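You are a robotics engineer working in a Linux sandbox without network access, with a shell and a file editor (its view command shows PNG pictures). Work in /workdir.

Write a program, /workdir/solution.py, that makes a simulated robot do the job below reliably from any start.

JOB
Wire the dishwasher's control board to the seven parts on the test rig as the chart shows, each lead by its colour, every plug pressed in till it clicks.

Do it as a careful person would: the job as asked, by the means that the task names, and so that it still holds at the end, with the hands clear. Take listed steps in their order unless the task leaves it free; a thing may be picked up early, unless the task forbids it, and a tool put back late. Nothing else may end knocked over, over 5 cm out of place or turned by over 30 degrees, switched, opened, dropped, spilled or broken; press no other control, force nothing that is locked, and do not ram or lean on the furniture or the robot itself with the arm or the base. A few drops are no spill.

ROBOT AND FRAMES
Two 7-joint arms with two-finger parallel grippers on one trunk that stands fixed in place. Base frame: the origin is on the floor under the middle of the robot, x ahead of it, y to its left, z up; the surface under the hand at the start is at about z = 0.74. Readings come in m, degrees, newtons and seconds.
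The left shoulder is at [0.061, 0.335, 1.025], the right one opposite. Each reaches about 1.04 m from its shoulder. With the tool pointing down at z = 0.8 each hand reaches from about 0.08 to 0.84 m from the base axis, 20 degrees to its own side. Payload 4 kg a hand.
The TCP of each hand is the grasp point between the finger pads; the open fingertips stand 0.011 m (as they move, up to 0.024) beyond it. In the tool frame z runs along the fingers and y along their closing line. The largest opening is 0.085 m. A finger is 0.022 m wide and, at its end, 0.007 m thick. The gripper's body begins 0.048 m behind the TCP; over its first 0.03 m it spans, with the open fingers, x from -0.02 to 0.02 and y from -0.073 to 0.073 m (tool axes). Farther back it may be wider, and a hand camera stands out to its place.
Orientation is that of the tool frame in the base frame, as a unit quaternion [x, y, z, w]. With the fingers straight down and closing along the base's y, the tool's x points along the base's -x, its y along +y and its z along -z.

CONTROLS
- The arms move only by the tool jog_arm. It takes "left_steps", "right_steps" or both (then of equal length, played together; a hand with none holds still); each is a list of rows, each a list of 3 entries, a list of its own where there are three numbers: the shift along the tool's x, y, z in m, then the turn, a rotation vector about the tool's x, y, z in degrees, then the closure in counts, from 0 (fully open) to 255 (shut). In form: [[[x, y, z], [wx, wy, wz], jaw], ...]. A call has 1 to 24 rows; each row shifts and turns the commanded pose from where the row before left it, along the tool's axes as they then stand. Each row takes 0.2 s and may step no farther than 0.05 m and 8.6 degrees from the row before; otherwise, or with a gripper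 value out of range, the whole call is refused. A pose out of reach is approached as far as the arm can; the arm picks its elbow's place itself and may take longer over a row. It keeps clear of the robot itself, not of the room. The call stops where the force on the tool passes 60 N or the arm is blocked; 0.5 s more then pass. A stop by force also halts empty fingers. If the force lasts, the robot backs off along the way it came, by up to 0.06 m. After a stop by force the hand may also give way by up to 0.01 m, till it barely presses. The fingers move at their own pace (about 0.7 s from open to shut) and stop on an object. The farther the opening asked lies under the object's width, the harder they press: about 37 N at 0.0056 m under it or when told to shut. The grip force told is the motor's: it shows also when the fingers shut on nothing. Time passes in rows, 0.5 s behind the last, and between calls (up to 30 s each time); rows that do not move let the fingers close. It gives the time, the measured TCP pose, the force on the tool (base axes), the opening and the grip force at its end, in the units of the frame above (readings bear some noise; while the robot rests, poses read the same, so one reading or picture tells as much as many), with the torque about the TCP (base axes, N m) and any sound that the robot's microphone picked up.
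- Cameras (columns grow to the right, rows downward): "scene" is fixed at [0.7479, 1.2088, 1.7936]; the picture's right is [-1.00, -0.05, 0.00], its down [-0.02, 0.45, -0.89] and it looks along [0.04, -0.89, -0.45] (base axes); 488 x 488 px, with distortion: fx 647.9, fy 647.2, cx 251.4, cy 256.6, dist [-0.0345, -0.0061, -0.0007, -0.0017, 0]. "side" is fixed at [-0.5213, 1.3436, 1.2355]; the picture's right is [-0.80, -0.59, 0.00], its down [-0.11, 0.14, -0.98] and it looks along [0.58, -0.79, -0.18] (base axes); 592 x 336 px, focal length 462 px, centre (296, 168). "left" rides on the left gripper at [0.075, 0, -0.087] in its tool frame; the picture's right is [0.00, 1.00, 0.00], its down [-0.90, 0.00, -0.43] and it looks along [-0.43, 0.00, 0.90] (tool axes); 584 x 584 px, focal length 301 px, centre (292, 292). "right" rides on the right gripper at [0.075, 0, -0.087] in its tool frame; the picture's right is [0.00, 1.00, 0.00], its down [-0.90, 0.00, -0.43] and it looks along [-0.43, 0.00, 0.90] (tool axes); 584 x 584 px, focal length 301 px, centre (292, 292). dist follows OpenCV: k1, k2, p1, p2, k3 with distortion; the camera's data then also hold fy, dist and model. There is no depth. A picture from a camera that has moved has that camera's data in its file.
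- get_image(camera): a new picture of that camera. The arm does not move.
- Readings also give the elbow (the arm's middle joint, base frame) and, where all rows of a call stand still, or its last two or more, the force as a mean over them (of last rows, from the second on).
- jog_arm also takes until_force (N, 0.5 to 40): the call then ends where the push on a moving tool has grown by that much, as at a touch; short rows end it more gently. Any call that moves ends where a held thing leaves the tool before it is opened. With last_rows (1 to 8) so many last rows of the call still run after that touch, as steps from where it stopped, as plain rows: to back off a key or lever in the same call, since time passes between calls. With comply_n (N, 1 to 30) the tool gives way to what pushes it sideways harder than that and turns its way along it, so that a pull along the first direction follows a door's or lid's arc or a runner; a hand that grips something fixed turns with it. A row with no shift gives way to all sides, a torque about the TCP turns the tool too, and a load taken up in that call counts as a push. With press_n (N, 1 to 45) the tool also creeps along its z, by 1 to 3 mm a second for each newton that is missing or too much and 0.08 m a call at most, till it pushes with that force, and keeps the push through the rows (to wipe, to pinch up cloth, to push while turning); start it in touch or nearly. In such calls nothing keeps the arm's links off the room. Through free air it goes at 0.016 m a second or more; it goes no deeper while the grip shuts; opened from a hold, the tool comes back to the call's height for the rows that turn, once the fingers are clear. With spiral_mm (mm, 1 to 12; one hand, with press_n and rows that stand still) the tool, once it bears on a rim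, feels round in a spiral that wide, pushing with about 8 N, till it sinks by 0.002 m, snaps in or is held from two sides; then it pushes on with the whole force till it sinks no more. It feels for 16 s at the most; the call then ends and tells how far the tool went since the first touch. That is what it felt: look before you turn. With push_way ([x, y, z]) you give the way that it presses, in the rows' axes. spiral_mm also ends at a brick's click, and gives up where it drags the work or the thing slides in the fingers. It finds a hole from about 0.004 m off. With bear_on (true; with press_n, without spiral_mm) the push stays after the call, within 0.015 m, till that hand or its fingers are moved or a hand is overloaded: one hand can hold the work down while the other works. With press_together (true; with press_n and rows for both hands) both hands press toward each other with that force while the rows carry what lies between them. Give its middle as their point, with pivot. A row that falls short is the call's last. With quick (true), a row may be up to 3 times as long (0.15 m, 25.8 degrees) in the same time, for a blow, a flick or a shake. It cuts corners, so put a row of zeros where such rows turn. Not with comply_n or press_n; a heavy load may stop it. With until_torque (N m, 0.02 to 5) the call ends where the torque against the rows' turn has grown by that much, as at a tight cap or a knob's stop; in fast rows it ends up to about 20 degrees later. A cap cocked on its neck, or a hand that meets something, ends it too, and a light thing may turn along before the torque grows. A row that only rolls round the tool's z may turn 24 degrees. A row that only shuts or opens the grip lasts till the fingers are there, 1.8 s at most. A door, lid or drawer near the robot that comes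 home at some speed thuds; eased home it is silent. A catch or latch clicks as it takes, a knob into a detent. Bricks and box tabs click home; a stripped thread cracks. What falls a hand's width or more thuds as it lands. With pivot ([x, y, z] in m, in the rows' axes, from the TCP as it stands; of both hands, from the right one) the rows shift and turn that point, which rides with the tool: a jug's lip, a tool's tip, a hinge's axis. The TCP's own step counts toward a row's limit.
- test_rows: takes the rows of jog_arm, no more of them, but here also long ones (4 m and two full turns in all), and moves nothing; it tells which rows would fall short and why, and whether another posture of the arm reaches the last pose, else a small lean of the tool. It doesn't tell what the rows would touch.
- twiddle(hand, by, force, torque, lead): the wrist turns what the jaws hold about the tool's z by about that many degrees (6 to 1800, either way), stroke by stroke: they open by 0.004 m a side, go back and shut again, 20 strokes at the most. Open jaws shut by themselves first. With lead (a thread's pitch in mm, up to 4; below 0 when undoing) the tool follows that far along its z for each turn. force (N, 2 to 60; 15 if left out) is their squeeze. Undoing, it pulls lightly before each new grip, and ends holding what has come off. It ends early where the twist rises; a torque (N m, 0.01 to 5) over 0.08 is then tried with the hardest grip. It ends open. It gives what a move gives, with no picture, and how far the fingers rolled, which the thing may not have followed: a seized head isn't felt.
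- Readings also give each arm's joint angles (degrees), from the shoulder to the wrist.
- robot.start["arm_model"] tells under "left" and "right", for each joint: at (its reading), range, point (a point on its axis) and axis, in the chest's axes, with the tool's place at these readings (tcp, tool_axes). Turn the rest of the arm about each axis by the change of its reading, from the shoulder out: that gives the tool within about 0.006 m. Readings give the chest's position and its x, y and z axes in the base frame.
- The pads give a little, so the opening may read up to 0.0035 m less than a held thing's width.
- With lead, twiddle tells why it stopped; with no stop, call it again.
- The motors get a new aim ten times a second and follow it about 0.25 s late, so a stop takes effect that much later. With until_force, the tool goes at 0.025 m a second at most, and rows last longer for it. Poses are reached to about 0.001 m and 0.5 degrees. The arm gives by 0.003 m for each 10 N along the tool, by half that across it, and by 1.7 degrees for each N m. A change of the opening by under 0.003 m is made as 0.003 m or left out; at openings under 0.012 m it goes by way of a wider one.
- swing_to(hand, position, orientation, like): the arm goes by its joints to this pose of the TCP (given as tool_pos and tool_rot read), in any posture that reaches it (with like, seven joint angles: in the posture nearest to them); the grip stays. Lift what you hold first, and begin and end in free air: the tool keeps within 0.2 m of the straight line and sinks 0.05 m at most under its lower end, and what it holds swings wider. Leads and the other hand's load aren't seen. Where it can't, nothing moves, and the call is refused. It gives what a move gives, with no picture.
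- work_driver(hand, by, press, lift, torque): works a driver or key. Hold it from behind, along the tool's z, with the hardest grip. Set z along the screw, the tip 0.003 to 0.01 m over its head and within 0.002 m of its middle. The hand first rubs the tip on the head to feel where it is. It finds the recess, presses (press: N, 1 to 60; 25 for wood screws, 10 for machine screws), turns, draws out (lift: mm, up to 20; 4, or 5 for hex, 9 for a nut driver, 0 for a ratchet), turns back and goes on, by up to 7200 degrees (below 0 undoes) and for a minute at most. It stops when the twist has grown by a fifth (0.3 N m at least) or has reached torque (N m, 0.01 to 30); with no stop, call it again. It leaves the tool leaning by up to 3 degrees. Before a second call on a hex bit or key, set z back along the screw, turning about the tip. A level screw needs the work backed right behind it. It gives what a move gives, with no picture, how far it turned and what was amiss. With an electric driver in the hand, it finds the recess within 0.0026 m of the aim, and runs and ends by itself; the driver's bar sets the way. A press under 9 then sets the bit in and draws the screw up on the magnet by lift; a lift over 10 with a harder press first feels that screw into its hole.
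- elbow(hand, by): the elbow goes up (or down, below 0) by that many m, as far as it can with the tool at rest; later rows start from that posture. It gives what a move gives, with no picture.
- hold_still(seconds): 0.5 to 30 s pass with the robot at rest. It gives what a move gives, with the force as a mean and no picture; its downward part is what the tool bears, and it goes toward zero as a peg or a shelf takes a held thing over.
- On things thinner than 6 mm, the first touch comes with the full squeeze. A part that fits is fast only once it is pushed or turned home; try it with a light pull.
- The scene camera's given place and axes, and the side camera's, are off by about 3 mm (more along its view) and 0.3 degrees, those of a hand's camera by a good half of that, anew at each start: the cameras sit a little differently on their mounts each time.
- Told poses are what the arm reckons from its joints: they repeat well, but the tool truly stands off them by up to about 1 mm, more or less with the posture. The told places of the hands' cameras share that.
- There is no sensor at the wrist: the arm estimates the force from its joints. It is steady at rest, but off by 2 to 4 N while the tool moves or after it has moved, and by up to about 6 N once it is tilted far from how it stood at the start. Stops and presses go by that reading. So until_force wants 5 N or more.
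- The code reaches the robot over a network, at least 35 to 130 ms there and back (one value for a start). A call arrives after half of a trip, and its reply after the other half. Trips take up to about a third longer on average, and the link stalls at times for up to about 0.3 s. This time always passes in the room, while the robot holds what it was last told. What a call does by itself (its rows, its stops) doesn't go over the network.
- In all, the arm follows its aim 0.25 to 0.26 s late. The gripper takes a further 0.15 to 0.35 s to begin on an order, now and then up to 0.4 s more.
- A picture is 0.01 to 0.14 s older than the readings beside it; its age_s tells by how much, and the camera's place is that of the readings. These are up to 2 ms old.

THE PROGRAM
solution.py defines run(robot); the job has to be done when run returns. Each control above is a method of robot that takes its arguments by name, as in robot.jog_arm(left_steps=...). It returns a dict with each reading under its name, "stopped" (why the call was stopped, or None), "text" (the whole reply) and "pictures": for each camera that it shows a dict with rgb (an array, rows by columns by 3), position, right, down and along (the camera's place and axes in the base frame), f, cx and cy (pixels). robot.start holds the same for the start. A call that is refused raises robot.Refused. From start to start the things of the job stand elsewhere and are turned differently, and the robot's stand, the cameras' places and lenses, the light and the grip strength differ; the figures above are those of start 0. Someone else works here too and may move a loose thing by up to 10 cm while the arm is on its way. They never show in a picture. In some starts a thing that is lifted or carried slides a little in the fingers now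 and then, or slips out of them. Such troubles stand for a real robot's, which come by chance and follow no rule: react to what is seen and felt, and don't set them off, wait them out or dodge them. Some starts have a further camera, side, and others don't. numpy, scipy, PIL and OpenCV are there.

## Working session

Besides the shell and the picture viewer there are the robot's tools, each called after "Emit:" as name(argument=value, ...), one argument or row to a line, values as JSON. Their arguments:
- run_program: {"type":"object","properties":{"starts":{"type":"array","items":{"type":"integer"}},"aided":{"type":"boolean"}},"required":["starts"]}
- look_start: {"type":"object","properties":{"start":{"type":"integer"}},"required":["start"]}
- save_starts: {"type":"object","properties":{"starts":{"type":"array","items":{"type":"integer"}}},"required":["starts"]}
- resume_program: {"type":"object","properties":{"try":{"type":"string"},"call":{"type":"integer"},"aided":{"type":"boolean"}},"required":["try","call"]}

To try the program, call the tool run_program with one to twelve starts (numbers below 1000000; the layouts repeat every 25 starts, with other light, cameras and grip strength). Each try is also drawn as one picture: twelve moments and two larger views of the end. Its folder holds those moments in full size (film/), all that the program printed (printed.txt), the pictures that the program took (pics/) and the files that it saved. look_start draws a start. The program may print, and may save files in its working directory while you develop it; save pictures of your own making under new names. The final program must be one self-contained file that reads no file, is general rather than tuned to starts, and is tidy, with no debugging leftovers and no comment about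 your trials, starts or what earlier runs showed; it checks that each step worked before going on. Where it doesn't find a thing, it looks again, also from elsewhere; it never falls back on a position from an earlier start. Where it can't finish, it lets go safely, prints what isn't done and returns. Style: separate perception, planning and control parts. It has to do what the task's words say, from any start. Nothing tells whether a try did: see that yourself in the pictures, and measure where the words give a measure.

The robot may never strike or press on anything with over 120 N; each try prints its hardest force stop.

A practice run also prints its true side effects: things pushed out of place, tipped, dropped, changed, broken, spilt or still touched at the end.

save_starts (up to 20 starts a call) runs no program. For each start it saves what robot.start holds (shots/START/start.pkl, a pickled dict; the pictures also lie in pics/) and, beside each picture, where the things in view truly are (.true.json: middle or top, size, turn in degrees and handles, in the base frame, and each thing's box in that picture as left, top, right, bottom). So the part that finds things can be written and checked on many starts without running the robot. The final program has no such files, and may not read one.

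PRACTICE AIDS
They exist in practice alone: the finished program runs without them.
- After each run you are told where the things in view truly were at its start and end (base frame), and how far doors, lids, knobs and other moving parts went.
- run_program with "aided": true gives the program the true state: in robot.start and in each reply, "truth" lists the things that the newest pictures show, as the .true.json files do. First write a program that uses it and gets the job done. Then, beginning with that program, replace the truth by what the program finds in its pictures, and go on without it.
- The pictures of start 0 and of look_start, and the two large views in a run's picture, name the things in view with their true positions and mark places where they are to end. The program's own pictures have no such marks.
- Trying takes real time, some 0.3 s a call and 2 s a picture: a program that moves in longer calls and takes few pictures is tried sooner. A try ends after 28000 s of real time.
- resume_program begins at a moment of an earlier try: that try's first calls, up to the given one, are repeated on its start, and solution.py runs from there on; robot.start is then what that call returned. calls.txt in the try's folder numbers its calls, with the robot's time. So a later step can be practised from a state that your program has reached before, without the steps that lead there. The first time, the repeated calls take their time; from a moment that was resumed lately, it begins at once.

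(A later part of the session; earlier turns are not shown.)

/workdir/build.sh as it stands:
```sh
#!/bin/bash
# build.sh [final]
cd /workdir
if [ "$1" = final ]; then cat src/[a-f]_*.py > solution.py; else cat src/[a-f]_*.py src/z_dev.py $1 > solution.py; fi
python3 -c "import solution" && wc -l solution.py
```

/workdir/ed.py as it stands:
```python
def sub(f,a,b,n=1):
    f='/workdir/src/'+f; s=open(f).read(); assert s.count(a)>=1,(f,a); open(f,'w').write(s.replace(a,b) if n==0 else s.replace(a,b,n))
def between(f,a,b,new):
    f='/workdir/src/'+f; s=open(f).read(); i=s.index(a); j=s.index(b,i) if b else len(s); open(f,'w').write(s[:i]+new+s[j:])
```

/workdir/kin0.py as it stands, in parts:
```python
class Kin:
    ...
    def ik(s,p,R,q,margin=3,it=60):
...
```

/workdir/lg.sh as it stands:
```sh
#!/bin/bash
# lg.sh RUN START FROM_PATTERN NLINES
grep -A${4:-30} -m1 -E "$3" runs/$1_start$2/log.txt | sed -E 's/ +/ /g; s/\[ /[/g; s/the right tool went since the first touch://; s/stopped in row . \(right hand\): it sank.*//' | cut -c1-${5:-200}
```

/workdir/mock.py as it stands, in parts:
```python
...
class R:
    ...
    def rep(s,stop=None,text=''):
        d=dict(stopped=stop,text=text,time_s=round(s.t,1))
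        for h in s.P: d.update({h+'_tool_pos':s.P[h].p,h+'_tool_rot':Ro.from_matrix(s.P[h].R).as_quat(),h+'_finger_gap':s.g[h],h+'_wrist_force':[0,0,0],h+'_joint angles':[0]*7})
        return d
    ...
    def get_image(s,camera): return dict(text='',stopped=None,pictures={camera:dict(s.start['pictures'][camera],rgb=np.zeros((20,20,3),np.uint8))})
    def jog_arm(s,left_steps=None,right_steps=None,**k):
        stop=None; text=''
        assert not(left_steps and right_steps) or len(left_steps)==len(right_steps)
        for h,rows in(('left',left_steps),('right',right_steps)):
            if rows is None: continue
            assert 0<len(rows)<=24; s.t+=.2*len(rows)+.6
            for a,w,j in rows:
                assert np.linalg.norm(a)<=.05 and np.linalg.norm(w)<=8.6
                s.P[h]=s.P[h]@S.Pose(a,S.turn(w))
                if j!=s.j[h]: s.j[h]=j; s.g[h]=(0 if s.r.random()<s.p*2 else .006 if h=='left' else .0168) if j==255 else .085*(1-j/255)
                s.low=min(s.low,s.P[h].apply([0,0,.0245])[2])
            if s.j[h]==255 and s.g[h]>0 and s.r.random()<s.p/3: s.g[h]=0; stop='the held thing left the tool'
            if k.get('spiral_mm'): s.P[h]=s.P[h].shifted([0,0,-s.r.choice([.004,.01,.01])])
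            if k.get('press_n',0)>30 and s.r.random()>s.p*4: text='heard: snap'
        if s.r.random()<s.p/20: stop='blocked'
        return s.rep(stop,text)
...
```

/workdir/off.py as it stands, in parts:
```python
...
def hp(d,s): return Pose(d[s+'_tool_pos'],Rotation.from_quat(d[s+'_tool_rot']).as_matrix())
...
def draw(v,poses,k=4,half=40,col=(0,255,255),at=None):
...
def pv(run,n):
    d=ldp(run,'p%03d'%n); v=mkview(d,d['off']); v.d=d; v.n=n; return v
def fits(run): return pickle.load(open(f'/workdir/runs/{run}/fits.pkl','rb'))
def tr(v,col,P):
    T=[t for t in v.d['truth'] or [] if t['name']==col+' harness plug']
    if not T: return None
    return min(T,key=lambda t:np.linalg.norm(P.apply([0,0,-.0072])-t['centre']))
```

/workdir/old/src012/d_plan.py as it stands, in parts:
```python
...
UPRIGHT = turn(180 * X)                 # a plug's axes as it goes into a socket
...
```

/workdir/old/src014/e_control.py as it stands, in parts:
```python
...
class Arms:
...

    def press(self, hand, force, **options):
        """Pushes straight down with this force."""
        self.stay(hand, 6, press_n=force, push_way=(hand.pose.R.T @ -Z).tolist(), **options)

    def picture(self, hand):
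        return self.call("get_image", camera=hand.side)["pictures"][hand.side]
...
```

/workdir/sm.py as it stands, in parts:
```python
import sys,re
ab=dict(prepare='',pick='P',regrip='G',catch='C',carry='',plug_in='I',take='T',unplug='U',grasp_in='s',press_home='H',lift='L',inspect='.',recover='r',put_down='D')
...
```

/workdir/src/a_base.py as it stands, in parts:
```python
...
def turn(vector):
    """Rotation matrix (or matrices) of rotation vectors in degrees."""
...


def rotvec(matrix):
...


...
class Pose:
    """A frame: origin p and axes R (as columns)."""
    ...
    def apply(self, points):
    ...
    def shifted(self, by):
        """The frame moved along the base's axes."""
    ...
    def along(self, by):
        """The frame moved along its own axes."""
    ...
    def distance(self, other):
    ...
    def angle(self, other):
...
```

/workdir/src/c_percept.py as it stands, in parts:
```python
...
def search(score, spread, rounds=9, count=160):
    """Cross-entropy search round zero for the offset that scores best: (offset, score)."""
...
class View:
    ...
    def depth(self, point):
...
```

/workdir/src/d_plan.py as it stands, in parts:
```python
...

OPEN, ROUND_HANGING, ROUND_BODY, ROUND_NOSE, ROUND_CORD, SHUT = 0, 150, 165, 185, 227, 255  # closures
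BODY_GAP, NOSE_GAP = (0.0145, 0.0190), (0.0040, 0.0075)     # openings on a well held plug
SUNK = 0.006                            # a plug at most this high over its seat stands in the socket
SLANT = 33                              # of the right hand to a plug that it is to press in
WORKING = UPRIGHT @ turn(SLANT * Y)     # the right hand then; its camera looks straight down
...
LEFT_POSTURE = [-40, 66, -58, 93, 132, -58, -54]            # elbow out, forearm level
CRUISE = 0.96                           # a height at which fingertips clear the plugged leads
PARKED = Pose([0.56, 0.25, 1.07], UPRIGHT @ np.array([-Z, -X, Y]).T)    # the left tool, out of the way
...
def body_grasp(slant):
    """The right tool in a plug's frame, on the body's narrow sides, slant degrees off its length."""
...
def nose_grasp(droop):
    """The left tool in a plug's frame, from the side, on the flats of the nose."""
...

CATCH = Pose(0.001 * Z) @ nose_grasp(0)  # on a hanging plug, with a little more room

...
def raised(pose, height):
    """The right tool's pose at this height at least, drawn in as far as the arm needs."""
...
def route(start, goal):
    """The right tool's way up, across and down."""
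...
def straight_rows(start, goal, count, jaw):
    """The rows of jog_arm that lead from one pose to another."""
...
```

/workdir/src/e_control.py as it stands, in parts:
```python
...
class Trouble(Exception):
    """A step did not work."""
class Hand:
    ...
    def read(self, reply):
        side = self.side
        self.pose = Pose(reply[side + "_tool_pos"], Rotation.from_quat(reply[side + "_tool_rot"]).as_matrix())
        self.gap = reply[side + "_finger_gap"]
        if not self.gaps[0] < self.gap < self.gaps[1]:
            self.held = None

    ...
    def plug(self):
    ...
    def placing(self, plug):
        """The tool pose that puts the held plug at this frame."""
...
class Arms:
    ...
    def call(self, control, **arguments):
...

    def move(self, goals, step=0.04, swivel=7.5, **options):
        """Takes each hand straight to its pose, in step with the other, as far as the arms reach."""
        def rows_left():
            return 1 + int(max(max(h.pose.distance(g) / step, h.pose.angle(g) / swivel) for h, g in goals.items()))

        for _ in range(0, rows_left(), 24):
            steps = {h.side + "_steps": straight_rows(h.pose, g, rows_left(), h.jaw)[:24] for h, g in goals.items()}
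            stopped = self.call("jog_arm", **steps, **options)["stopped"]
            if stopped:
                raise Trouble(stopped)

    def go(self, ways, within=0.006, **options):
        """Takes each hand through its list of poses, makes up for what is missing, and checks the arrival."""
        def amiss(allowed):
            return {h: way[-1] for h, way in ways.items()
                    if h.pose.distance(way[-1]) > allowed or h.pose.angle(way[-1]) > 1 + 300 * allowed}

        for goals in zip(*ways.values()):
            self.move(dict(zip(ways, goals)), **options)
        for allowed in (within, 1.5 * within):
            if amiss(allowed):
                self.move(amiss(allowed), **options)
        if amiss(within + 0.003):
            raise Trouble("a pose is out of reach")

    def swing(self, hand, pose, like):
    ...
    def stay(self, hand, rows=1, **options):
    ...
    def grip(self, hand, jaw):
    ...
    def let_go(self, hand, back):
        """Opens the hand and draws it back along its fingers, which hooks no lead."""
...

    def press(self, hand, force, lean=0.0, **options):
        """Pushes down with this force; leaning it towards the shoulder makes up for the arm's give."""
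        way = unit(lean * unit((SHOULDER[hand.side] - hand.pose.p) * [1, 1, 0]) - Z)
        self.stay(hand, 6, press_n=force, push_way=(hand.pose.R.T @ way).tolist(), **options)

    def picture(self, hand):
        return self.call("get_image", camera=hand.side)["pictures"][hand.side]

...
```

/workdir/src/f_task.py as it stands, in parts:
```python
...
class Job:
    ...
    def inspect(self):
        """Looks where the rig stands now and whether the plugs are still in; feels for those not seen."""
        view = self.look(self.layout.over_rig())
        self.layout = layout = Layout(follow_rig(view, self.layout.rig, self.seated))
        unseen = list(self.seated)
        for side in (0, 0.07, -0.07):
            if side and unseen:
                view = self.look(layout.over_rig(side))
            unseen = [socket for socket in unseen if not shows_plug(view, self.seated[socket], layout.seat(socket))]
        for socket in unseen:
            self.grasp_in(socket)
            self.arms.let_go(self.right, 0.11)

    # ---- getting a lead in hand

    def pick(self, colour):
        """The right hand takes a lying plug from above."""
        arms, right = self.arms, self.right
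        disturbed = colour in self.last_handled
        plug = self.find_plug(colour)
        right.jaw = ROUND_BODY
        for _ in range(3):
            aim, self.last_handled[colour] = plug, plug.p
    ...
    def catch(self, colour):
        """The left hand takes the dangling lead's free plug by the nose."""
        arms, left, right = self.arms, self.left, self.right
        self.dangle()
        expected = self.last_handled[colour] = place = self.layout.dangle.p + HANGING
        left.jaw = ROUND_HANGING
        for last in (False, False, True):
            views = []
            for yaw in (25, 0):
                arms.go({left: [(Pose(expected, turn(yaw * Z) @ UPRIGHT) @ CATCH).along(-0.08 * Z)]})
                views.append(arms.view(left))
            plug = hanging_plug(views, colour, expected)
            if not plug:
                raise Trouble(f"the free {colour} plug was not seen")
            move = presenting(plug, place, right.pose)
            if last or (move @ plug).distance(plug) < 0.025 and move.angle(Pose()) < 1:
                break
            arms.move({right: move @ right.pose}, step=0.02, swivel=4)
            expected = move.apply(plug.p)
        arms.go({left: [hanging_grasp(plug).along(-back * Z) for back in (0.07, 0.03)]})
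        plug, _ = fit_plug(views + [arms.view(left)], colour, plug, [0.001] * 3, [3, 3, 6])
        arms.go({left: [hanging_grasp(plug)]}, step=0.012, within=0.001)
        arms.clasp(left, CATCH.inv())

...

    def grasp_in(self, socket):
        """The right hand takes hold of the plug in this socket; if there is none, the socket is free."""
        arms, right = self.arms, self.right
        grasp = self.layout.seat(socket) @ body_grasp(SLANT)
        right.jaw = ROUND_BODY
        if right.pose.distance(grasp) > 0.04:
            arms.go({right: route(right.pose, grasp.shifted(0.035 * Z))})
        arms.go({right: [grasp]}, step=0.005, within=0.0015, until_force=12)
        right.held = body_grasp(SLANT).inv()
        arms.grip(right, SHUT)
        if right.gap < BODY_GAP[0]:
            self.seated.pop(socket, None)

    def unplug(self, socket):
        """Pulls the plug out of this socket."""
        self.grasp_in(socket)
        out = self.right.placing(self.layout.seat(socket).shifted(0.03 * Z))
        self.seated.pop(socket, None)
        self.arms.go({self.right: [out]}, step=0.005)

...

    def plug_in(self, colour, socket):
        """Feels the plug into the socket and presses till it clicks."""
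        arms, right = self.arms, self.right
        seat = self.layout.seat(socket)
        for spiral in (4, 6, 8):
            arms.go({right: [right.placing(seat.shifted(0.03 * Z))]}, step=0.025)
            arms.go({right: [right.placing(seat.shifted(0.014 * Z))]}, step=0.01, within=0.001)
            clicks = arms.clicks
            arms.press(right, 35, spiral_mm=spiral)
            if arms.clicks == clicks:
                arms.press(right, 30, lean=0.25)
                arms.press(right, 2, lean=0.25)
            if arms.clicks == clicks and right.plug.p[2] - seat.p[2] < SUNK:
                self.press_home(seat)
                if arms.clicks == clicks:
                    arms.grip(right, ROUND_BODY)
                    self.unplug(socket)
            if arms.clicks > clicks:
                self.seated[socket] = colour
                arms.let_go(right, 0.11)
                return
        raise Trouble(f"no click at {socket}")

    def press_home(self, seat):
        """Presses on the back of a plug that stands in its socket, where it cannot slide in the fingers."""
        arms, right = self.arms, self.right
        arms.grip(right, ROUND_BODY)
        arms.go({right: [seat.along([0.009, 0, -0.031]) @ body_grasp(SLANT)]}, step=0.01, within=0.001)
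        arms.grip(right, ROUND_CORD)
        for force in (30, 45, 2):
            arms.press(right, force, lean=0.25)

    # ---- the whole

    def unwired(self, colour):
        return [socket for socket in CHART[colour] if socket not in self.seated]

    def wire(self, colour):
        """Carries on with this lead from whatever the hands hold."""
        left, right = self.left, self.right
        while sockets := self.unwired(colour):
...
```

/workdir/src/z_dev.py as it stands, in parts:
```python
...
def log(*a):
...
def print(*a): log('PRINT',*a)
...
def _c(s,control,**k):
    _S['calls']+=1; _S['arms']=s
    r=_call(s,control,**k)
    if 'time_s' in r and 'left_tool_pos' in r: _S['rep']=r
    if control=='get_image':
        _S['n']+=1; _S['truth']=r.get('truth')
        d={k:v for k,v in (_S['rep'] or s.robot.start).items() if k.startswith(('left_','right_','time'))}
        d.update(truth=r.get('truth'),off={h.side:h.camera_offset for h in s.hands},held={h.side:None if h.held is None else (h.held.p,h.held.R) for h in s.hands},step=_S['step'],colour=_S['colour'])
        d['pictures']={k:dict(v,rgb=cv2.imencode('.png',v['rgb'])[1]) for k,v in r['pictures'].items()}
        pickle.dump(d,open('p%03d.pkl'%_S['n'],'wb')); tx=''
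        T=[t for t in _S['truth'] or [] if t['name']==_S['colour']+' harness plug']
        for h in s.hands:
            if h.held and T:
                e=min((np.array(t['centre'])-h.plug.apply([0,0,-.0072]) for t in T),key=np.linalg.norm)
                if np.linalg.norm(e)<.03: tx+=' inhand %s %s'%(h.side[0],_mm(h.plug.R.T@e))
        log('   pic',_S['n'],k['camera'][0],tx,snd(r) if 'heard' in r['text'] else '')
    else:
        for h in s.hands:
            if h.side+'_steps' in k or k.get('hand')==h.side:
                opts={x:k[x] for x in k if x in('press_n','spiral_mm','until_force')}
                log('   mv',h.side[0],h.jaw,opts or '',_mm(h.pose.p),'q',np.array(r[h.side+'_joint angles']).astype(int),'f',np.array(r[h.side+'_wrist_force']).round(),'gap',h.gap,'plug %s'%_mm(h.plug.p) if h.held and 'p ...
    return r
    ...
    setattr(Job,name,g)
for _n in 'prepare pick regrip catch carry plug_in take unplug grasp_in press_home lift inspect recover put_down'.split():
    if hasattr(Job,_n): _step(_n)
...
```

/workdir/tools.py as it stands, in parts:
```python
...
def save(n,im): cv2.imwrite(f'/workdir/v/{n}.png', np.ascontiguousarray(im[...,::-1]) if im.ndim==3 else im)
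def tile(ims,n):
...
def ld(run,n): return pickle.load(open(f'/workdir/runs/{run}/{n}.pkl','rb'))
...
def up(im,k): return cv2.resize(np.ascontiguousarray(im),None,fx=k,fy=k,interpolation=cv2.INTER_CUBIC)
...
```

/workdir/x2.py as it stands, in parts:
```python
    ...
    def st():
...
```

```bash
cd /workdir; python3 - <<'E'
import re
for s in (27,28,29,31,33,35):
    step=None; out=[]
    for l in open(f'runs/016_start{s}/log.txt'):
        if l.startswith('=='):
            w=l.split(); step=w[1]; col=w[2][:3]
        m=re.search(r'fit \[(\d+), (\d+), (\d+)\] ([\d.]+).*vs truth \[([^\]]*)\]',l)
        if m and step=='catch': out.append('%s p%s %s(%s)'%(col,m[1],m[4],','.join(m[5].split())))
    print(s,' '.join(out))
E
grep -h -m2 "left the tool" runs/016_start0/log.txt | cut -c100-400
```

```text
27 pur p8 0.82(-1.,2.1,1.3) gre p30 0.84(-0.3,-0.3,-0.6) yel p41 0.61(-0.9,1.,0.2) blu p54 0.87(-1.,0.4,0.8) red p65 0.94(-0.3,0.4,-0.6)
28 pur p8 0.89(1.3,5.,1.5) gre p30 0.94(0.3,1.4,-0.7) yel p41 0.71(1.8,0.8,-0.5)
29 pur p8 0.75(-0.4,5.3,1.3) gre p33 0.86(-0.,-1.2,-1.1) yel p44 0.59(2.3,3.8,1.5) blu p57 0.93(-0.3,-1.2,-0.8) red p68 0.81(0.5,1.,-0.6)
31 pur p8 0.83(1.9,5.9,0.7) gre p30 0.90(0.9,4.,0.4) yel p41 0.79(2.2,1.1,-0.1) blu p54 0.90(0.2,2.3,0.1) red p65 0.77(2.1,2.7,1.2)
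33 pur p8 0.74(0.8,1.,0.9) gre p30 0.66(0.8,-0.7,0.2) yel p41 0.79(0.2,3.6,1.5) blu p52 0.92(-0.8,-1.6,-0.1) red p63 0.70(1.1,0.6,1.7)
35 pur p8 0.72(1.1,3.5,1.9) gre p33 0.78(1.7,-0.8,-0.6) yel p44 0.83(0.2,4.1,0.9) blu p57 0.93(0.7,-0.8,0.3) red p68 0.91(0.5,-0.1,-0.6)
0 c 82 heard: pop | stopped in row 4 (right hand): the held thing left the tool; the commanded pose is now the measured one
s now the measured one
```

```bash
cd /workdir; python3 - <<'E'
from off import *
ims=[]
for run,n0,col in (('016_start29',8,'purple'),('016_start31',8,'purple'),('016_start35',44,'yellow'),('016_start33',52,'blue')):
    F=[f for f in fits(run) if f['views']==[n0,n0+1,n0+2]][0]
    P=Pose(*F['fit'])
    for n in F['views']:
        v=pv(run,n); t=tr(v,col,P)
        T=Pose(np.array(t['centre'])+0.0072*P.R[:,2],P.R)
        half=int(v.f/v.depth(P.p)*0.026)
        ims.append(cv2.resize(draw(v,[P,T],k=3,half=half),(260,260),interpolation=cv2.INTER_AREA))
save('a',tile(ims,6))
E
```

```text
(no output)
```

View /workdir/v/a.png

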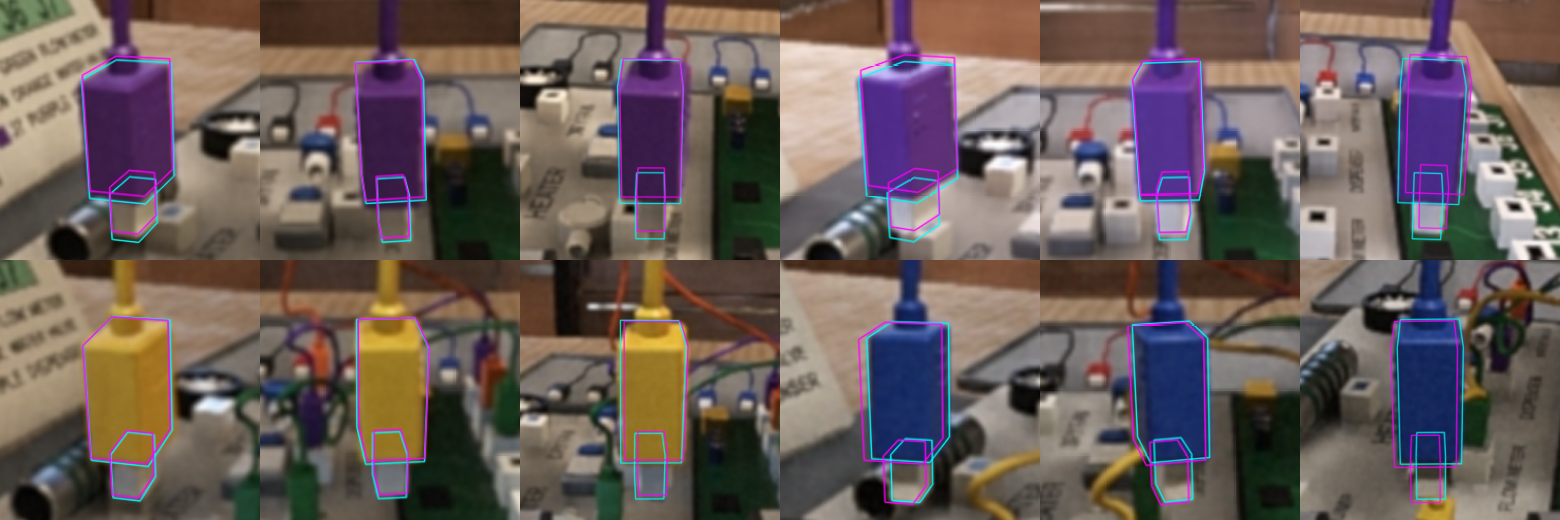

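```bash
cd /workdir; python3 - <<'E'
from off import *
for s in (28,29,31,35):
    run='016_start%d'%s
    for f in fits(run):
        if f['step']=='catch' and len(f['views'])==3 and f['colour'] in('purple','yellow','green'):
            P=Pose(*f['fit']); o=[]
            for n in f['views']:
                v=pv(run,n); t=tr(v,f['colour'],P)
                if t: o.append(((np.array(t['centre'])-P.apply([0,0,-.0072]))*1e3).round(1).tolist())
            print(s,f['colour'][:3],f['views'][0],o,'off',(v.d['off']['left']*1e3).round(1))
print(t)
E
```

```text
28 pur 8 [[2.7, -4.0, 0.5], [0.7, -5.0, -0.5], [-1.3, -5.0, -1.5]] off [ 1.4 -0.7 -0.5]
28 gre 30 [[0.7, -0.4, 0.7], [-0.3, -1.4, 0.7], [-0.3, -1.4, 0.7]] off [ 1.4 -0.7 -0.5]
28 yel 41 [[1.2, -0.8, 1.5], [1.2, -0.8, 1.5], [-1.8, -0.8, 0.5]] off [ 1.4 -0.7 -0.5]
29 pur 8 [[2.4, -4.3, -0.3], [0.4, -5.3, -1.3], [0.4, -5.3, -1.3]] off [ 1.8 -0.5 -0.7]
29 gre 33 [[0.0, 1.2, 1.1], [0.0, 1.2, 1.1], [0.0, 1.2, 1.1]] off [ 1.8 -0.5 -0.7]
29 yel 44 [[1.7, -1.8, 0.5], [1.7, -1.8, 0.5], [-2.3, -3.8, -1.5]] off [ 1.8 -0.5 -0.7]
31 pur 8 [[2.1, -4.9, 0.3], [0.1, -5.9, -0.7], [-1.9, -5.9, -0.7]] off [-0.4  1.2  1.3]
31 gre 30 [[1.1, -4.0, -0.4], [-0.9, -4.0, -0.4], [-0.9, -4.0, -0.4]] off [-0.4  1.2  1.3]
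31 yel 41 [[-0.2, -1.1, 1.1], [-0.2, -1.1, 1.1], [-2.2, -1.1, 0.1]] off [-0.4  1.2  1.3]
35 pur 8 [[1.9, -3.5, -0.9], [-0.1, -3.5, -1.9], [-1.1, -3.5, -1.9]] off [-0.7  1.2  0.6]
35 gre 33 [[-0.7, 0.8, 0.6], [-0.7, 0.8, 0.6], [-1.7, 0.8, 0.6]] off [-0.7  1.2  0.6]
35 yel 44 [[1.8, -3.1, -0.9], [-0.2, -4.1, -0.9], [-0.2, -4.1, -0.9]] off [-0.7  1.2  0.6]
{'name': 'yellow harness plug', 'centre': [0.66, -0.128, 0.884], 'size': [0.012, 0.017, 0.033], 'yaw': 1.0, 'tilt': 5, 'foot_top_z': [0.866, 0.901]}
```

```bash
cd /workdir; ./lg.sh 016 28 "== catch purple" 8 150 | cut -c1-150; sed -n 36,41p runs/016_start28/calls.txt | cut -c1-100; cat x1.py | head -30
```

```text
== catch purple | t 58.8 call 36 wall 78
 mv r 255 [597.2 -153. 1154.3] q [2 16 -32 79 28 60 -39] f [-1. 1. -1.] gap 0.0167 t 60.2 c 37 
 mv l 150 [618.9 -68.8 867. ] q [-17 87 -52 100 65 -40 22] f [1. 0. -2.] gap 0.0348 t 62.3 c 38 
 pic 8 l inhand r [0.5 -0.8 -0.8] 
 mv l 150 [656.6 -61.3 867.7] q [-6 82 -33 63 112 -65 -40] f [-1. 1. -0.] gap 0.0348 t 64.4 c 40 
 pic 9 l inhand r [0.7 -0.8 -0.6] 
 fit [8, 9] 0.95 [659.5 -153.9 879. ] d [0. 0.1 0. ] [-0. -0. 0.] rv [-2. 1. -8.] vs truth [-0.4 4.3 0.2] tilt 5 yaw -11.0
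 mv l 150 [671.1 -73.3 862.9] q [0 89 -30 42 117 -78 -54] f [1. 3. 0.] gap 0.0348 t 66.8 c 42 
 mv l 150 [664.6 -113.2 863.6] q [2 89 -30 42 115 -75 -54] f [-1. 3. -1.] gap 0.0348 t 67.8 c 43 
36 58.8 s jog_arm
37 60.2 s jog_arm
38 62.3 s jog_arm
39 62.4 s get_image
40 64.4 s jog_arm
41 64.5 s get_image

def run(robot):
    arms=Arms(robot); L,R=arms.hands; R.jaw=SHUT; L.jaw=ROUND_HANGING
    def see(tag):
        arms.call('hold_still',seconds=2)
        r=arms.call('get_image',camera='left')
        T=sorted([t for t in r['truth'] if t['name']=='yellow harness plug'],key=lambda t:t['centre'][2])
        builtins.print(tag,[(_mm(np.array(t['centre'])-R.pose.p).astype(int).tolist(),t.get('tilt'),t.get('yaw')) for t in T[:1]])
    def rows(ds,**k):
        arms.call('jog_arm',right_steps=[[(R.pose.R.T@np.array(d)).tolist(),[0,0,0],SHUT] for d in ds],**k)
    arms.move({L:L.pose.along(-0.1*Z)})
    arms.move({R:R.pose.shifted(0.08*Z)})
    see('start')
    home=R.pose
    rows([[0,0,.045],[0,0,-.045]]*6); see('v45')
    arms.move({R:Pose(home.p,turn(-50*Y)@home.R)}); see('pitched')
    arms.move({R:home}); see('back')
    rows([[0,0,-.1],[0,0,.1]]*5,quick=True); see('v100')
    rows([[0,.045,0],[0,.045,0],[0,-.045,0],[0,-.045,0]]*3); see('h45')
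    rows([[0,.1,0],[0,-.1,0]]*4,quick=True); see('h100')
    rows([[0,0,-.14],[0,0,0],[0,0,.14],[0,0,0]]*4,quick=True); see('v140')
```

```bash
cd /workdir; cat > x1.py <<'E'

def run(robot):
    t=0
    for k in range(22):
        if k>=14: t=robot.hold_still(seconds=1.3)['time_s']
        cam='right' if k in (3,21) else 'left'
        r=robot.get_image(camera=cam)
        if cam=='right': cv2.imwrite('r%d.png'%k,r['pictures'][cam]['rgb'][...,::-1])
        T=sorted([x for x in r['truth'] if x['name']=='purple harness plug'],key=lambda x:x['centre'][2])
        builtins.print(r.get('time_s',t),[int(round(1e3*x)) for x in T[0]['centre']],end=' ')
E
./build.sh x1.py
```

```text
1151 solution.py
```

Emit:
resume_program(
  try="016_start28",
  call=38,
  aided=true,
)

```text
start 28: the program ran to its end; ended at 80 s after 30 calls; force stops 0; side effects: tr purple lead a is still touched; picture: runs/018_start28/film.png
truly, at the start (base frame, m): yellow harness lead middle [0.609, 0.023, 0.747]; yellow harness plug middle [0.579, -0.071, 0.75], turned -105.0 degrees; yellow harness plug middle [0.617, -0.075, 0.75], turned -95.0 degrees; blue harness lead middle [0.635, -0.754, 0.747]; blue harness plug middle [0.616, -0.658, 0.75], turned -90.0 degrees; blue harness plug middle [0.654, -0.658, 0.75], turned -92.0 degrees; green harness lead middle [0.68, 0.014, 0.747]; green harness plug middle [0.651, -0.079, 0.75], turned -99.0 degrees; green harness plug middle [0.688, -0.083, 0.75], turned -102.0 degrees; red harness lead middle [0.707, -0.753, 0.747]; red harness plug middle [0.688, -0.658, 0.75], turned -88.0 degrees; red harness plug middle [0.726, -0.658, 0.75], turned -87.0 degrees; purple harness lead middle [0.752, 0.006, 0.747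]; purple harness plug middle [0.722, -0.087, 0.75], turned -105.0 degrees; purple harness plug middle [0.76, -0.091, 0.75], turned -95.0 degrees; black harness lead middle [0.779, -0.754, 0.747]
truly, at the end (base frame, m): yellow harness lead middle [0.609, 0.023, 0.747]; yellow harness plug middle [0.579, -0.071, 0.75], turned -137.0 degrees; yellow harness plug middle [0.617, -0.075, 0.75], turned -128.0 degrees; blue harness lead middle [0.635, -0.754, 0.747]; blue harness plug middle [0.616, -0.658, 0.75], turned -90.0 degrees; blue harness plug middle [0.654, -0.658, 0.75], turned -92.0 degrees; green harness lead middle [0.68, 0.014, 0.747]; green harness plug middle [0.651, -0.079, 0.75], turned -99.0 degrees; green harness plug middle [0.688, -0.083, 0.75], turned -112.0 degrees; red harness lead middle [0.707, -0.753, 0.747]; red harness plug middle [0.688, -0.658, 0.75], turned -88.0 degrees; red harness plug middle [0.726, -0.658, 0.75], turned -87.0 degrees; purple harness lead middle [0.652, -0.14, 1.053]; purple harness plug middle [0.611, -0.152, 1.134], turned 180.0 degrees; purple harness plug middle [0.662, -0.157, 0.887], turned -11.0 degrees; black harness lead middle [0.779, -0.754, 0.747]
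0 [662, -157, 887] 0 [662, -157, 887] 0 [662, -157, 887] 0 [662, -157, 887] 0 [662, -157, 887] 0 [662, -157, 887] 0 [662, -157, 887] 0 [662, -157, 887] 0 [662, -157, 887] 0 [662, -157, 887] 0 [662, -157, 887] 0 [662, -157, 887] 0 [662, -157, 887] 0 [662, -157, 887] 65.8 [662, -157, 887] 67.8 [662, -157, 887] 69.8 [662, -157, 887] 71.8 [662, -157, 887] 73.8 [662, -157, 887] 75.8 [662, -157, 887] 77.8 [662, -157, 887] 79.8 [662, -157, 887]
```

```bash
cd /workdir; python3 - <<'E'
from off import *
for s,ns,col in ((28,(8,9,10),'purple'),(29,(44,45,46),'yellow'),(29,(33,34,35),'green')):
    for n in ns:
        d=ld('016_start%d'%s,'p%03d'%n); P=hp(d,'right')
        T=sorted([x for x in d['truth'] if x['name']==col+' harness plug'],key=lambda x:x['centre'][2])
        print(s,n,d['time_s'],(P.p*1e3).round(1),rotvec(P.R@WORKING.T).round(2),[(t['centre'],t.get('tilt'),t.get('yaw')) for t in T])
im=[cv2.imread('runs/018_start28/r%d.png'%k)[...,::-1] for k in (3,)]
save('a',up(im[0][150:450,150:450],2))
E
```

```text
28 8 62.3 [ 597.4 -152.8 1154.2] [ 0.07  0.59 -0.22] [([0.662, -0.157, 0.887], 5, -11.0), ([0.611, -0.152, 1.133], 2, 180.0)]
28 9 64.4 [ 597.2 -152.7 1154.4] [-0.04  0.59 -0.25] [([0.66, -0.158, 0.886], 5, -11.0), ([0.611, -0.152, 1.133], 2, 180.0)]
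28 10 67.8 [ 597.2 -152.5 1154.2] [ 0.03  0.59 -0.11] [([0.658, -0.158, 0.885], 5, -11.0), ([0.611, -0.152, 1.133], 2, 180.0)]
29 44 376.9 [ 596.8 -137.6 1153.1] [-0.01  0.12 -0.36] [([0.664, -0.139, 0.885], 5, -3.0), ([0.61, -0.138, 1.131], 1, -180.0)]
29 45 378.5 [ 597.5 -138.4 1152.9] [-0.01  0.12 -0.36] [([0.664, -0.139, 0.885], 5, -3.0), ([0.611, -0.139, 1.131], 1, -180.0)]
29 46 381.9 [ 597.3 -137.9 1152.9] [-0.01  0.12 -0.36] [([0.66, -0.141, 0.883], 5, -3.0), ([0.611, -0.139, 1.131], 1, -180.0)]
29 33 286.6 [ 597.1 -138.  1154. ] [-0.19  0.01 -0.17] [([0.664, -0.139, 0.889], 5, -1.0), ([0.611, -0.139, 1.133], 1, 180.0)]
29 34 288.1 [ 597.  -138.1 1154.1] [-0.19  0.01 -0.17] [([0.664, -0.139, 0.889], 5, -1.0), ([0.611, -0.139, 1.133], 1, 180.0)]
29 35 291.9 [ 597.1 -138.1 1153.9] [-0.19  0.01 -0.17] [([0.664, -0.139, 0.889], 5, -1.0), ([0.611, -0.139, 1.132], 1, 180.0)]
```

View /workdir/v/a.png

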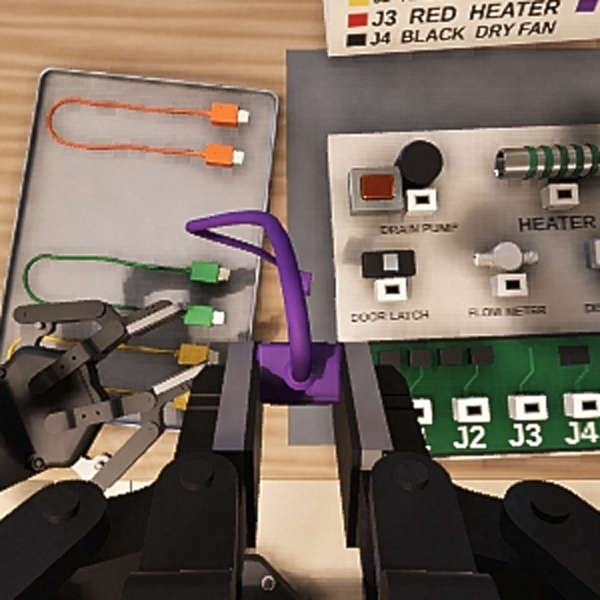

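```bash
cd /workdir; python3 - <<'E'
import re
for s in (27,29,31,33,35):
    step=None; out=[]
    for l in open(f'runs/016_start{s}/log.txt'):
        if l.startswith('=='):
            w=l.split(); step=w[1]
            if step=='take': out.append('\n  '+w[2][:3])
            if step=='carry': J=w[2].startswith('J')
        m=re.search(r'fit \[(\d+), (\d+)\] ([\d.]+).* d \[([^\]]*)\] \[([^\]]*)\].*vs truth \[([^\]]*)\]',l)
        if m and step=='take': out.append('m%s d(%s) r(%s) err(%s)'%(m[3],','.join(m[4].split()),','.join(m[5].split()),','.join(m[6].split())))
        m=re.search(r'inhand r \[([^\]]*)\]',l)
        if m and step=='carry' and J: out.append('inhand(%s)'%','.join(m[1].split()))
    print(s,' '.join(o for i,o in enumerate(out) if not(o.startswith('\n') and (i+1==len(out) or out[i+1].startswith('\n')))))
E
```

```text
27 
  pur m0.58 d(-0.3,-0.2,0.1) r(2.,0.,0.) err(-0.3,1.9,0.6) inhand(0.4,0.1,1.8) 
  gre m0.57 d(-0.5,-2.1,-0.5) r(1.,-0.,-0.) err(-1.1,2.2,1.3) inhand(0.5,0.8,0.6) 
  yel m0.62 d(-0.1,1.,0.5) r(-6.,-0.,0.) err(0.3,0.4,0.8) inhand(0.5,0.1,1.3) 
  blu m0.67 d(-0.3,-1.4,0.2) r(3.,0.,-0.) err(-0.3,1.2,1.) inhand(0.5,1.3,0.9) 
  red m0.69 d(0.1,-2.1,-1.) r(4.,0.,0.) err(-0.3,1.4,1.1) inhand(0.9,1.,1.2) inhand(-2.1,0.6,-5.)
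29 
  pur m0.67 d(0.2,0.6,-0.7) r(-4.,-0.,0.) err(-0.2,1.8,-0.) inhand(0.,0.8,-0.2) 
  gre m0.63 d(-0.1,-0.1,-0.3) r(-1.,-0.,0.) err(0.1,0.3,0.1) inhand(0.7,1.2,-1.1) 
  yel m0.65 d(-0.,0.9,1.1) r(3.,0.,-0.) err(-0.,1.7,0.3) inhand(-0.3,1.4,0.1) 
  blu m0.65 d(-0.4,-2.8,0.4) r(-3.,-0.,-0.) err(-0.5,0.8,-0.2) inhand(0.5,0.1,-0.5) 
  red m0.65 d(-0.4,0.5,0.6) r(-4.,-0.,-0.) err(-0.6,0.5,-0.4) inhand(0.1,0.5,-0.2)
31 
  pur m0.75 d(0.4,4.,1.6) r(2.,0.,-0.) err(1.,2.4,-0.1) inhand(-0.4,-0.2,-0.1) 
  gre m0.75 d(0.3,2.1,1.5) r(4.,-0.,-0.) err(0.2,0.9,-0.6) inhand(-0.3,0.2,0.7) 
  yel m0.76 d(-0.1,0.9,0.2) r(5.,0.,-0.) err(0.3,0.,-0.7) inhand(0.6,-0.3,-1.6) 
  blu m0.76 d(0.2,0.1,-0.6) r(5.,-0.,0.) err(0.6,1.3,-0.1) inhand(-0.2,0.5,0.8) 
  red m0.75 d(0.3,1.1,1.8) r(4.,-0.,0.) err(0.5,0.4,-1.2) inhand(1.,0.3,-1.4)
33 
  pur m0.71 d(0.3,0.7,0.2) r(-0.,0.,0.) err(-0.4,1.1,1.2) inhand(0.1,1.8,2.1) 
  gre m0.72 d(0.,-1.8,-1.5) r(1.,0.,0.) err(0.3,1.6,1.5) inhand(0.2,0.7,1.6) 
  yel m0.73 d(-0.7,4.9,0.9) r(-7.,-0.,-0.) err(-1.,0.1,0.5) inhand(1.2,0.2,-0.3) 
  blu m0.76 d(-0.1,-2.9,-0.9) r(5.,0.,-0.) err(-0.1,0.7,0.3) inhand(0.8,0.6,0.7) 
  red m0.74 d(-0.1,-1.,0.5) r(6.,0.,-0.) err(-0.1,0.6,1.2) inhand(-0.4,1.2,3.6)
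35 
  pur m0.66 d(0.2,-1.8,-0.7) r(-3.,0.,0.) err(0.3,0.6,-0.8) inhand(-0.2,0.4,0.4) 
  gre m0.69 d(-0.2,-1.1,-1.2) r(-4.,-0.,-0.) err(0.3,0.6,-0.2) inhand(-0.7,0.8,0.1) 
  yel m0.69 d(0.6,0.9,1.6) r(5.,0.,0.) err(0.5,1.7,-1.) inhand(-0.9,0.5,-0.1) 
  blu m0.76 d(0.2,-1.2,-0.1) r(-0.,0.,0.) err(0.4,0.4,0.4) inhand(-1.4,-0.2,-0.5) 
  red m0.68 d(-0.1,-1.2,-0.4) r(6.,0.,-0.) err(0.5,1.4,0.) inhand(-1.2,-0.,0.2)
```

```bash
cd /workdir; rm -rf old/src016; cp -r src old/src016; cat ed.py; python3 - <<'E'
from ed import *
between('f_task.py','    def plug_in(self, colour, socket):','    # ---- the whole','''    def plug_in(self, colour, socket):
        """Presses the plug in till it clicks; if it does not go in, feels for the mouth in ever wider spirals."""
        arms, right = self.arms, self.right
        seat, clicks = self.layout.seat(socket), arms.clicks

        def stands_unclicked():
            return arms.clicks == clicks and right.plug.p[2] - seat.p[2] < SUNK

        for spiral in (0, 4, 6, 8):
            arms.go({right: [right.placing(seat.shifted(0.03 * Z))]}, step=0.025)
            arms.go({right: [right.placing(seat.shifted(0.013 * Z))]}, step=0.01, within=0.001)
            arms.press(right, 12)
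            if spiral:
                arms.press(right, 25, spiral_mm=spiral)
            if arms.clicks == clicks:
                arms.press(right, 25, comply_n=3)
            if stands_unclicked():
                arms.press(right, 36, comply_n=3)
            arms.press(right, 2)
            if stands_unclicked():
                self.press_home(Pose([*right.plug.p[:2], seat.p[2]], seat.R))
                if arms.clicks == clicks:
                    arms.grip(right, ROUND_BODY)
                    self.unplug(socket, proud=0.0025)
            if arms.clicks > clicks:
                self.seated[socket] = colour
                arms.let_go(right, 0.11)
                return
        raise Trouble(f"no click at {socket}")

    def press_home(self, seat):
        """Presses on the back of a plug that stands in its socket, where it cannot slide in the fingers."""
        arms, right = self.arms, self.right
        arms.grip(right, ROUND_BODY)
        arms.go({right: [seat.along([0.009, 0, -0.031]) @ body_grasp(SLANT)]}, step=0.01, within=0.001)
        arms.grip(right, ROUND_CORD)
        clicks = arms.clicks
        for force in (30, 45):
            if arms.clicks == clicks:
                arms.press(right, force, comply_n=3)
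        arms.press(right, 2)

''')
sub('f_task.py','''    def grasp_in(self, socket):
        """The right hand takes hold of the plug in this socket; if there is none, the socket is free."""
        arms, right = self.arms, self.right
        grasp = self.layout.seat(socket) @ body_grasp(SLANT)''','''    def grasp_in(self, socket, proud=0.0):
        """The right hand takes hold of the plug in this socket; if there is none, the socket is free."""
        arms, right = self.arms, self.right
        grasp = self.layout.seat(socket).shifted(proud * Z) @ body_grasp(SLANT)''')
sub('f_task.py','''    def unplug(self, socket):
        """Pulls the plug out of this socket."""
        self.grasp_in(socket)''','''    def unplug(self, socket, proud=0.0):
        """Pulls out the plug that stands in this socket, so much above its seat."""
        self.grasp_in(socket, proud)''')
sub('f_task.py','for yaw in (25, 0):','for yaw in (0, 25):')
sub('f_task.py','plug, [0.001] * 3, [3, 3, 6])','plug, [0.002, 0.004, 0.002], [3, 3, 6])')
sub('f_task.py','''            self.arms.let_go(self.right, 0.11)

    # ---- getting''','''            self.arms.let_go(self.right, 0.11)
        self.straighten()

    def straighten(self):
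        """Swings the empty right arm back into its working posture, if it has strayed far from that."""
        right = self.right
        if np.abs(right.joints - RIGHT_POSTURE).max() > 70:
            self.arms.go({right: route(right.pose, RESTING)})
            self.arms.swing(right, RESTING, RIGHT_POSTURE)

    # ---- getting''')
sub('d_plan.py','0, 150, 165, 185, 227, 255','0, 150, 165, 185, 232, 255')
sub('d_plan.py','CATCH = Pose(0.001 * Z) @ nose_grasp(0)  # on','CATCH = Pose(0.0015 * Z) @ nose_grasp(0)    # on')
sub('d_plan.py','''CRUISE = 0.96''','''RIGHT_POSTURE = [-23, 16, -15, 115, 0, 20, 10]              # elbow up, wrist straight
RESTING = Pose([0.54, -0.39, 1.05], UPRIGHT @ turn(20 * Y))  # the right tool, high over the rig
CRUISE = 0.96''')
sub('e_control.py','''        self.gap = reply[side + "_finger_gap"]
''','''        self.gap, self.joints = reply[side + "_finger_gap"], np.array(reply[side + "_joint angles"])
''')
between('e_control.py','    def move(self, goals','    def go(self','''    def move(self, goals, step=0.04, swivel=7.5, **options):
        """Takes each hand straight to its pose, in step with the other, as far as the arms reach."""
        holding = [hand for hand in self.hands if hand.held]
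        for _ in range(6):
            count = 1 + int(max(max(h.pose.distance(g) / step, h.pose.angle(g) / swivel) for h, g in goals.items()))
            steps = {h.side + "_steps": straight_rows(h.pose, g, count, h.jaw)[:24] for h, g in goals.items()}
            stopped = self.call("jog_arm", **steps, **options)["stopped"]
            false_alarm = stopped and "left the tool" in stopped and all(hand.held for hand in holding)
            if stopped and not false_alarm:
                raise Trouble(stopped)
            if count <= 24 and not stopped:
                return

''')
between('e_control.py','    def press(self','    def picture(','''    def press(self, hand, force, **options):
        """Pushes straight down with this force."""
        self.stay(hand, 6, press_n=force, push_way=(hand.pose.R.T @ -Z).tolist(), **options)

''')
E
sed -n 1,40p kin0.py
```

```text
def sub(f,a,b,n=1):
    f='/workdir/src/'+f; s=open(f).read(); assert s.count(a)>=1,(f,a); open(f,'w').write(s.replace(a,b) if n==0 else s.replace(a,b,n))
def between(f,a,b,new):
    f='/workdir/src/'+f; s=open(f).read(); i=s.index(a); j=s.index(b,i) if b else len(s); open(f,'w').write(s[:i]+new+s[j:])
class Kin:
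    def __init__(s,start,side):
        m=start['arm_model'][side]
        C=np.array(start['chest axes'],float).T; c=np.array(start['chest position'],float)
        s.at=np.array(m['at']); s.lim=np.array(m['range'])
        s.pt=np.array(m['point'])@C.T+c; s.ax=np.array(m['axis'])@C.T; s.ax/=np.linalg.norm(s.ax,axis=1)[:,None]
        s.tcp=C@np.array(m['tcp'])+c; s.tR=C@np.array(m['tool_axes']).T
        s.K=np.array([[[0,-a[2],a[1]],[a[2],0,-a[0]],[-a[1],a[0],0]] for a in s.ax]); s.K2=s.K@s.K
    def fk(s,q):
        "q: (n,7) -> tcp (n,3), R (n,3,3), joint points (n,7,3), axes (n,7,3)"
        d=np.radians(q-s.at); n=len(q)
        R=np.broadcast_to(np.eye(3),(n,3,3)); t=np.zeros((n,3)); P=np.empty((n,7,3)); A=np.empty((n,7,3))
        for j in range(7):
            P[:,j]=R@s.pt[j]+t; A[:,j]=R@s.ax[j]
            R=R@(np.eye(3)+np.sin(d[:,j])[:,None,None]*s.K[j]+(1-np.cos(d[:,j]))[:,None,None]*s.K2[j])
            t=P[:,j]-R@s.pt[j]
        return R@s.tcp+t,R@s.tR,P,A
    def ik(s,p,R,q,margin=3,it=60):
        q=np.array(q,float); lo,hi=s.lim[:,0]+margin,s.lim[:,1]-margin
        q=np.clip(q,lo,hi)
        for i in range(it):
            t,Q,P,A=s.fk(q)
            e=np.concatenate([p-t,0.3*Rot.from_matrix(R@Q.transpose(0,2,1)).as_rotvec()],1)
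            err=np.linalg.norm(e,axis=1)
            if err.max()<1e-4: break
            J=np.concatenate([np.cross(A,t[:,None]-P),0.3*A],2).transpose(0,2,1)
            for k in range(2):
                dq=(J.transpose(0,2,1)@np.linalg.solve(J@J.transpose(0,2,1)+(1e-5+0.02*err**2)[:,None,None]*np.eye(6),e[...,None]))[...,0]
                stuck=((q<=lo)&(dq<0))|((q>=hi)&(dq>0))
                J=J*~stuck[:,None,:]
            dq=np.degrees(dq); dq/=np.maximum(1,np.abs(dq).max(1)/25)[:,None]
            q=np.clip(q+dq,lo,hi)
        return q,err
RNG=np.random.default_rng(0)
def postures(K,p,R,n=150,margin=3):
    q0=RNG.uniform(K.lim[:,0],K.lim[:,1],(n,7))
    q,e=K.ik(np.array(p,float),R,q0,margin)
    return q[e<1e-3]
def swing(a,p,R,like=None):
    K=Kin(a.r.start if 'arm_model' in a.r.start else START,a.side)
```

```bash
cd /workdir; python3 - <<'E'
from off import *
Rot=Rotation
exec(open('kin0.py').read())
K=Kin(st(0),'right')
for p,sl in (([.54,-.39,1.05],20),([.58,-.39,1.05],10),([.6,-.39,1.05],10),([.6,-.39,1.04],15)):
    P=Pose(p,UPRIGHT@turn(sl*Y))
    for ref in ([-23,16,-15,115,0,20,10],[0,16,0,115,0,20,0]):
        q,e=K.ik(P.p,P.R,np.array([ref],float)); print(p,sl,q.round(),e.round(4))
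print(K.at, st(0)['right_joint angles'])
E
```

```text
Traceback (most recent call last):
  File "<stdin>", line 3, in <module>
  File "<string>", line 64, in <module>
NameError: name 'rx' is not defined
```

```bash
cd /workdir; python3 - <<'E'
from off import *
Rot=Rotation
exec(open('kin0.py').read().split('RNG=')[0])
K=Kin(st(0),'right')
for p,sl in (([.54,-.39,1.05],20),([.58,-.39,1.05],10),([.6,-.39,1.04],15)):
    P=Pose(p,UPRIGHT@turn(sl*Y))
    for ref in ([-23,16,-15,115,0,20,10],[0,16,0,115,0,20,0]):
        q,e=K.ik(P.p,P.R,np.array([ref],float)); print(p,sl,q.round(),e.round(4))
E
```

```text
[0.54, -0.39, 1.05] 20 [[-21.  12. -15.  97.   1.  52.   7.]] [0.]
[0.54, -0.39, 1.05] 20 [[-12.  11.  -3.  97.  -3.  52.  10.]] [0.]
[0.58, -0.39, 1.05] 10 [[-15.  23. -11.  78.   4.  69.   4.]] [0.]
[0.58, -0.39, 1.05] 10 [[-8. 23. -1. 78. -1. 69.  8.]] [0.]
[0.6, -0.39, 1.04] 15 [[-15.  23. -11.  81.   3.  61.   4.]] [0.]
[0.6, -0.39, 1.04] 15 [[-9. 22. -2. 82. -1. 61.  8.]] [0.]
```

```bash
cd /workdir; python3 - <<'E'
from ed import *
between('d_plan.py','RIGHT_POSTURE','CRUISE','''RIGHT_POSTURE = [-15, 23, -11, 78, 4, 69, 4]                # elbow up
RESTING = Pose([0.58, -0.39, 1.05], UPRIGHT @ turn(10 * Y))  # the right tool in that posture
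''')
between('f_task.py','    def straighten(self):','    # ---- getting','''    def straighten(self):
        """Swings the empty right arm back into its working posture, if its rolling joints have strayed far."""
        right = self.right
        if np.abs(right.joints - RIGHT_POSTURE)[::2].max() > 60:
            with suppress(Trouble):
                self.arms.move({right: raised(right.pose, RESTING.p[2])})
                self.arms.swing(right, RESTING, RIGHT_POSTURE)

''')
E
sed -i "s/press_home lift inspect/press_home lift straighten_ inspect/; s/opts={x:k\[x\] for x in k if x in('press_n','spiral_mm','until_force')}/opts={x:k[x] for x in k if x in('press_n','spiral_mm','until_force')}; opts=opts if control!='swing_to' else 'SWING'/" src/z_dev.py
sed -i "s/if k.get('spiral_mm'): s.P/if k.get('press_n')==12: s.P/; s/k.get('press_n',0)>30/k.get('press_n',0)>20/; s/h+'_joint angles':\[0\]\*7/h+'_joint angles':[s.r.choice([0,0,90])]*7/" mock.py
python3 - <<'E'
s=open('/workdir/sm.py').read()
s=s.replace('''elif "'press_n': 30" in l: out+='~\'''','''elif "'press_n': 36" in l: out+='~'
        elif 'spiral_mm' in l: out+='@'
        elif 'mv r' in l and 'SWING' in l: out+='w\'''')
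open('/workdir/sm.py','w').write(s)
E
./build.sh; python3 mock.py 5
```

```text
1163 solution.py
0 t 618 low 0.746 troubles 0 []
1 t 855 low 0.746 troubles 9 []
2 t 859 low 0.746 troubles 7 []
3 t 1349 low 0.746 troubles 40 ['Not done: the purple lead is not plugged', 'Not done: the green lead is not plugged ']
4 t 797 low 0.746 troubles 4 []
```

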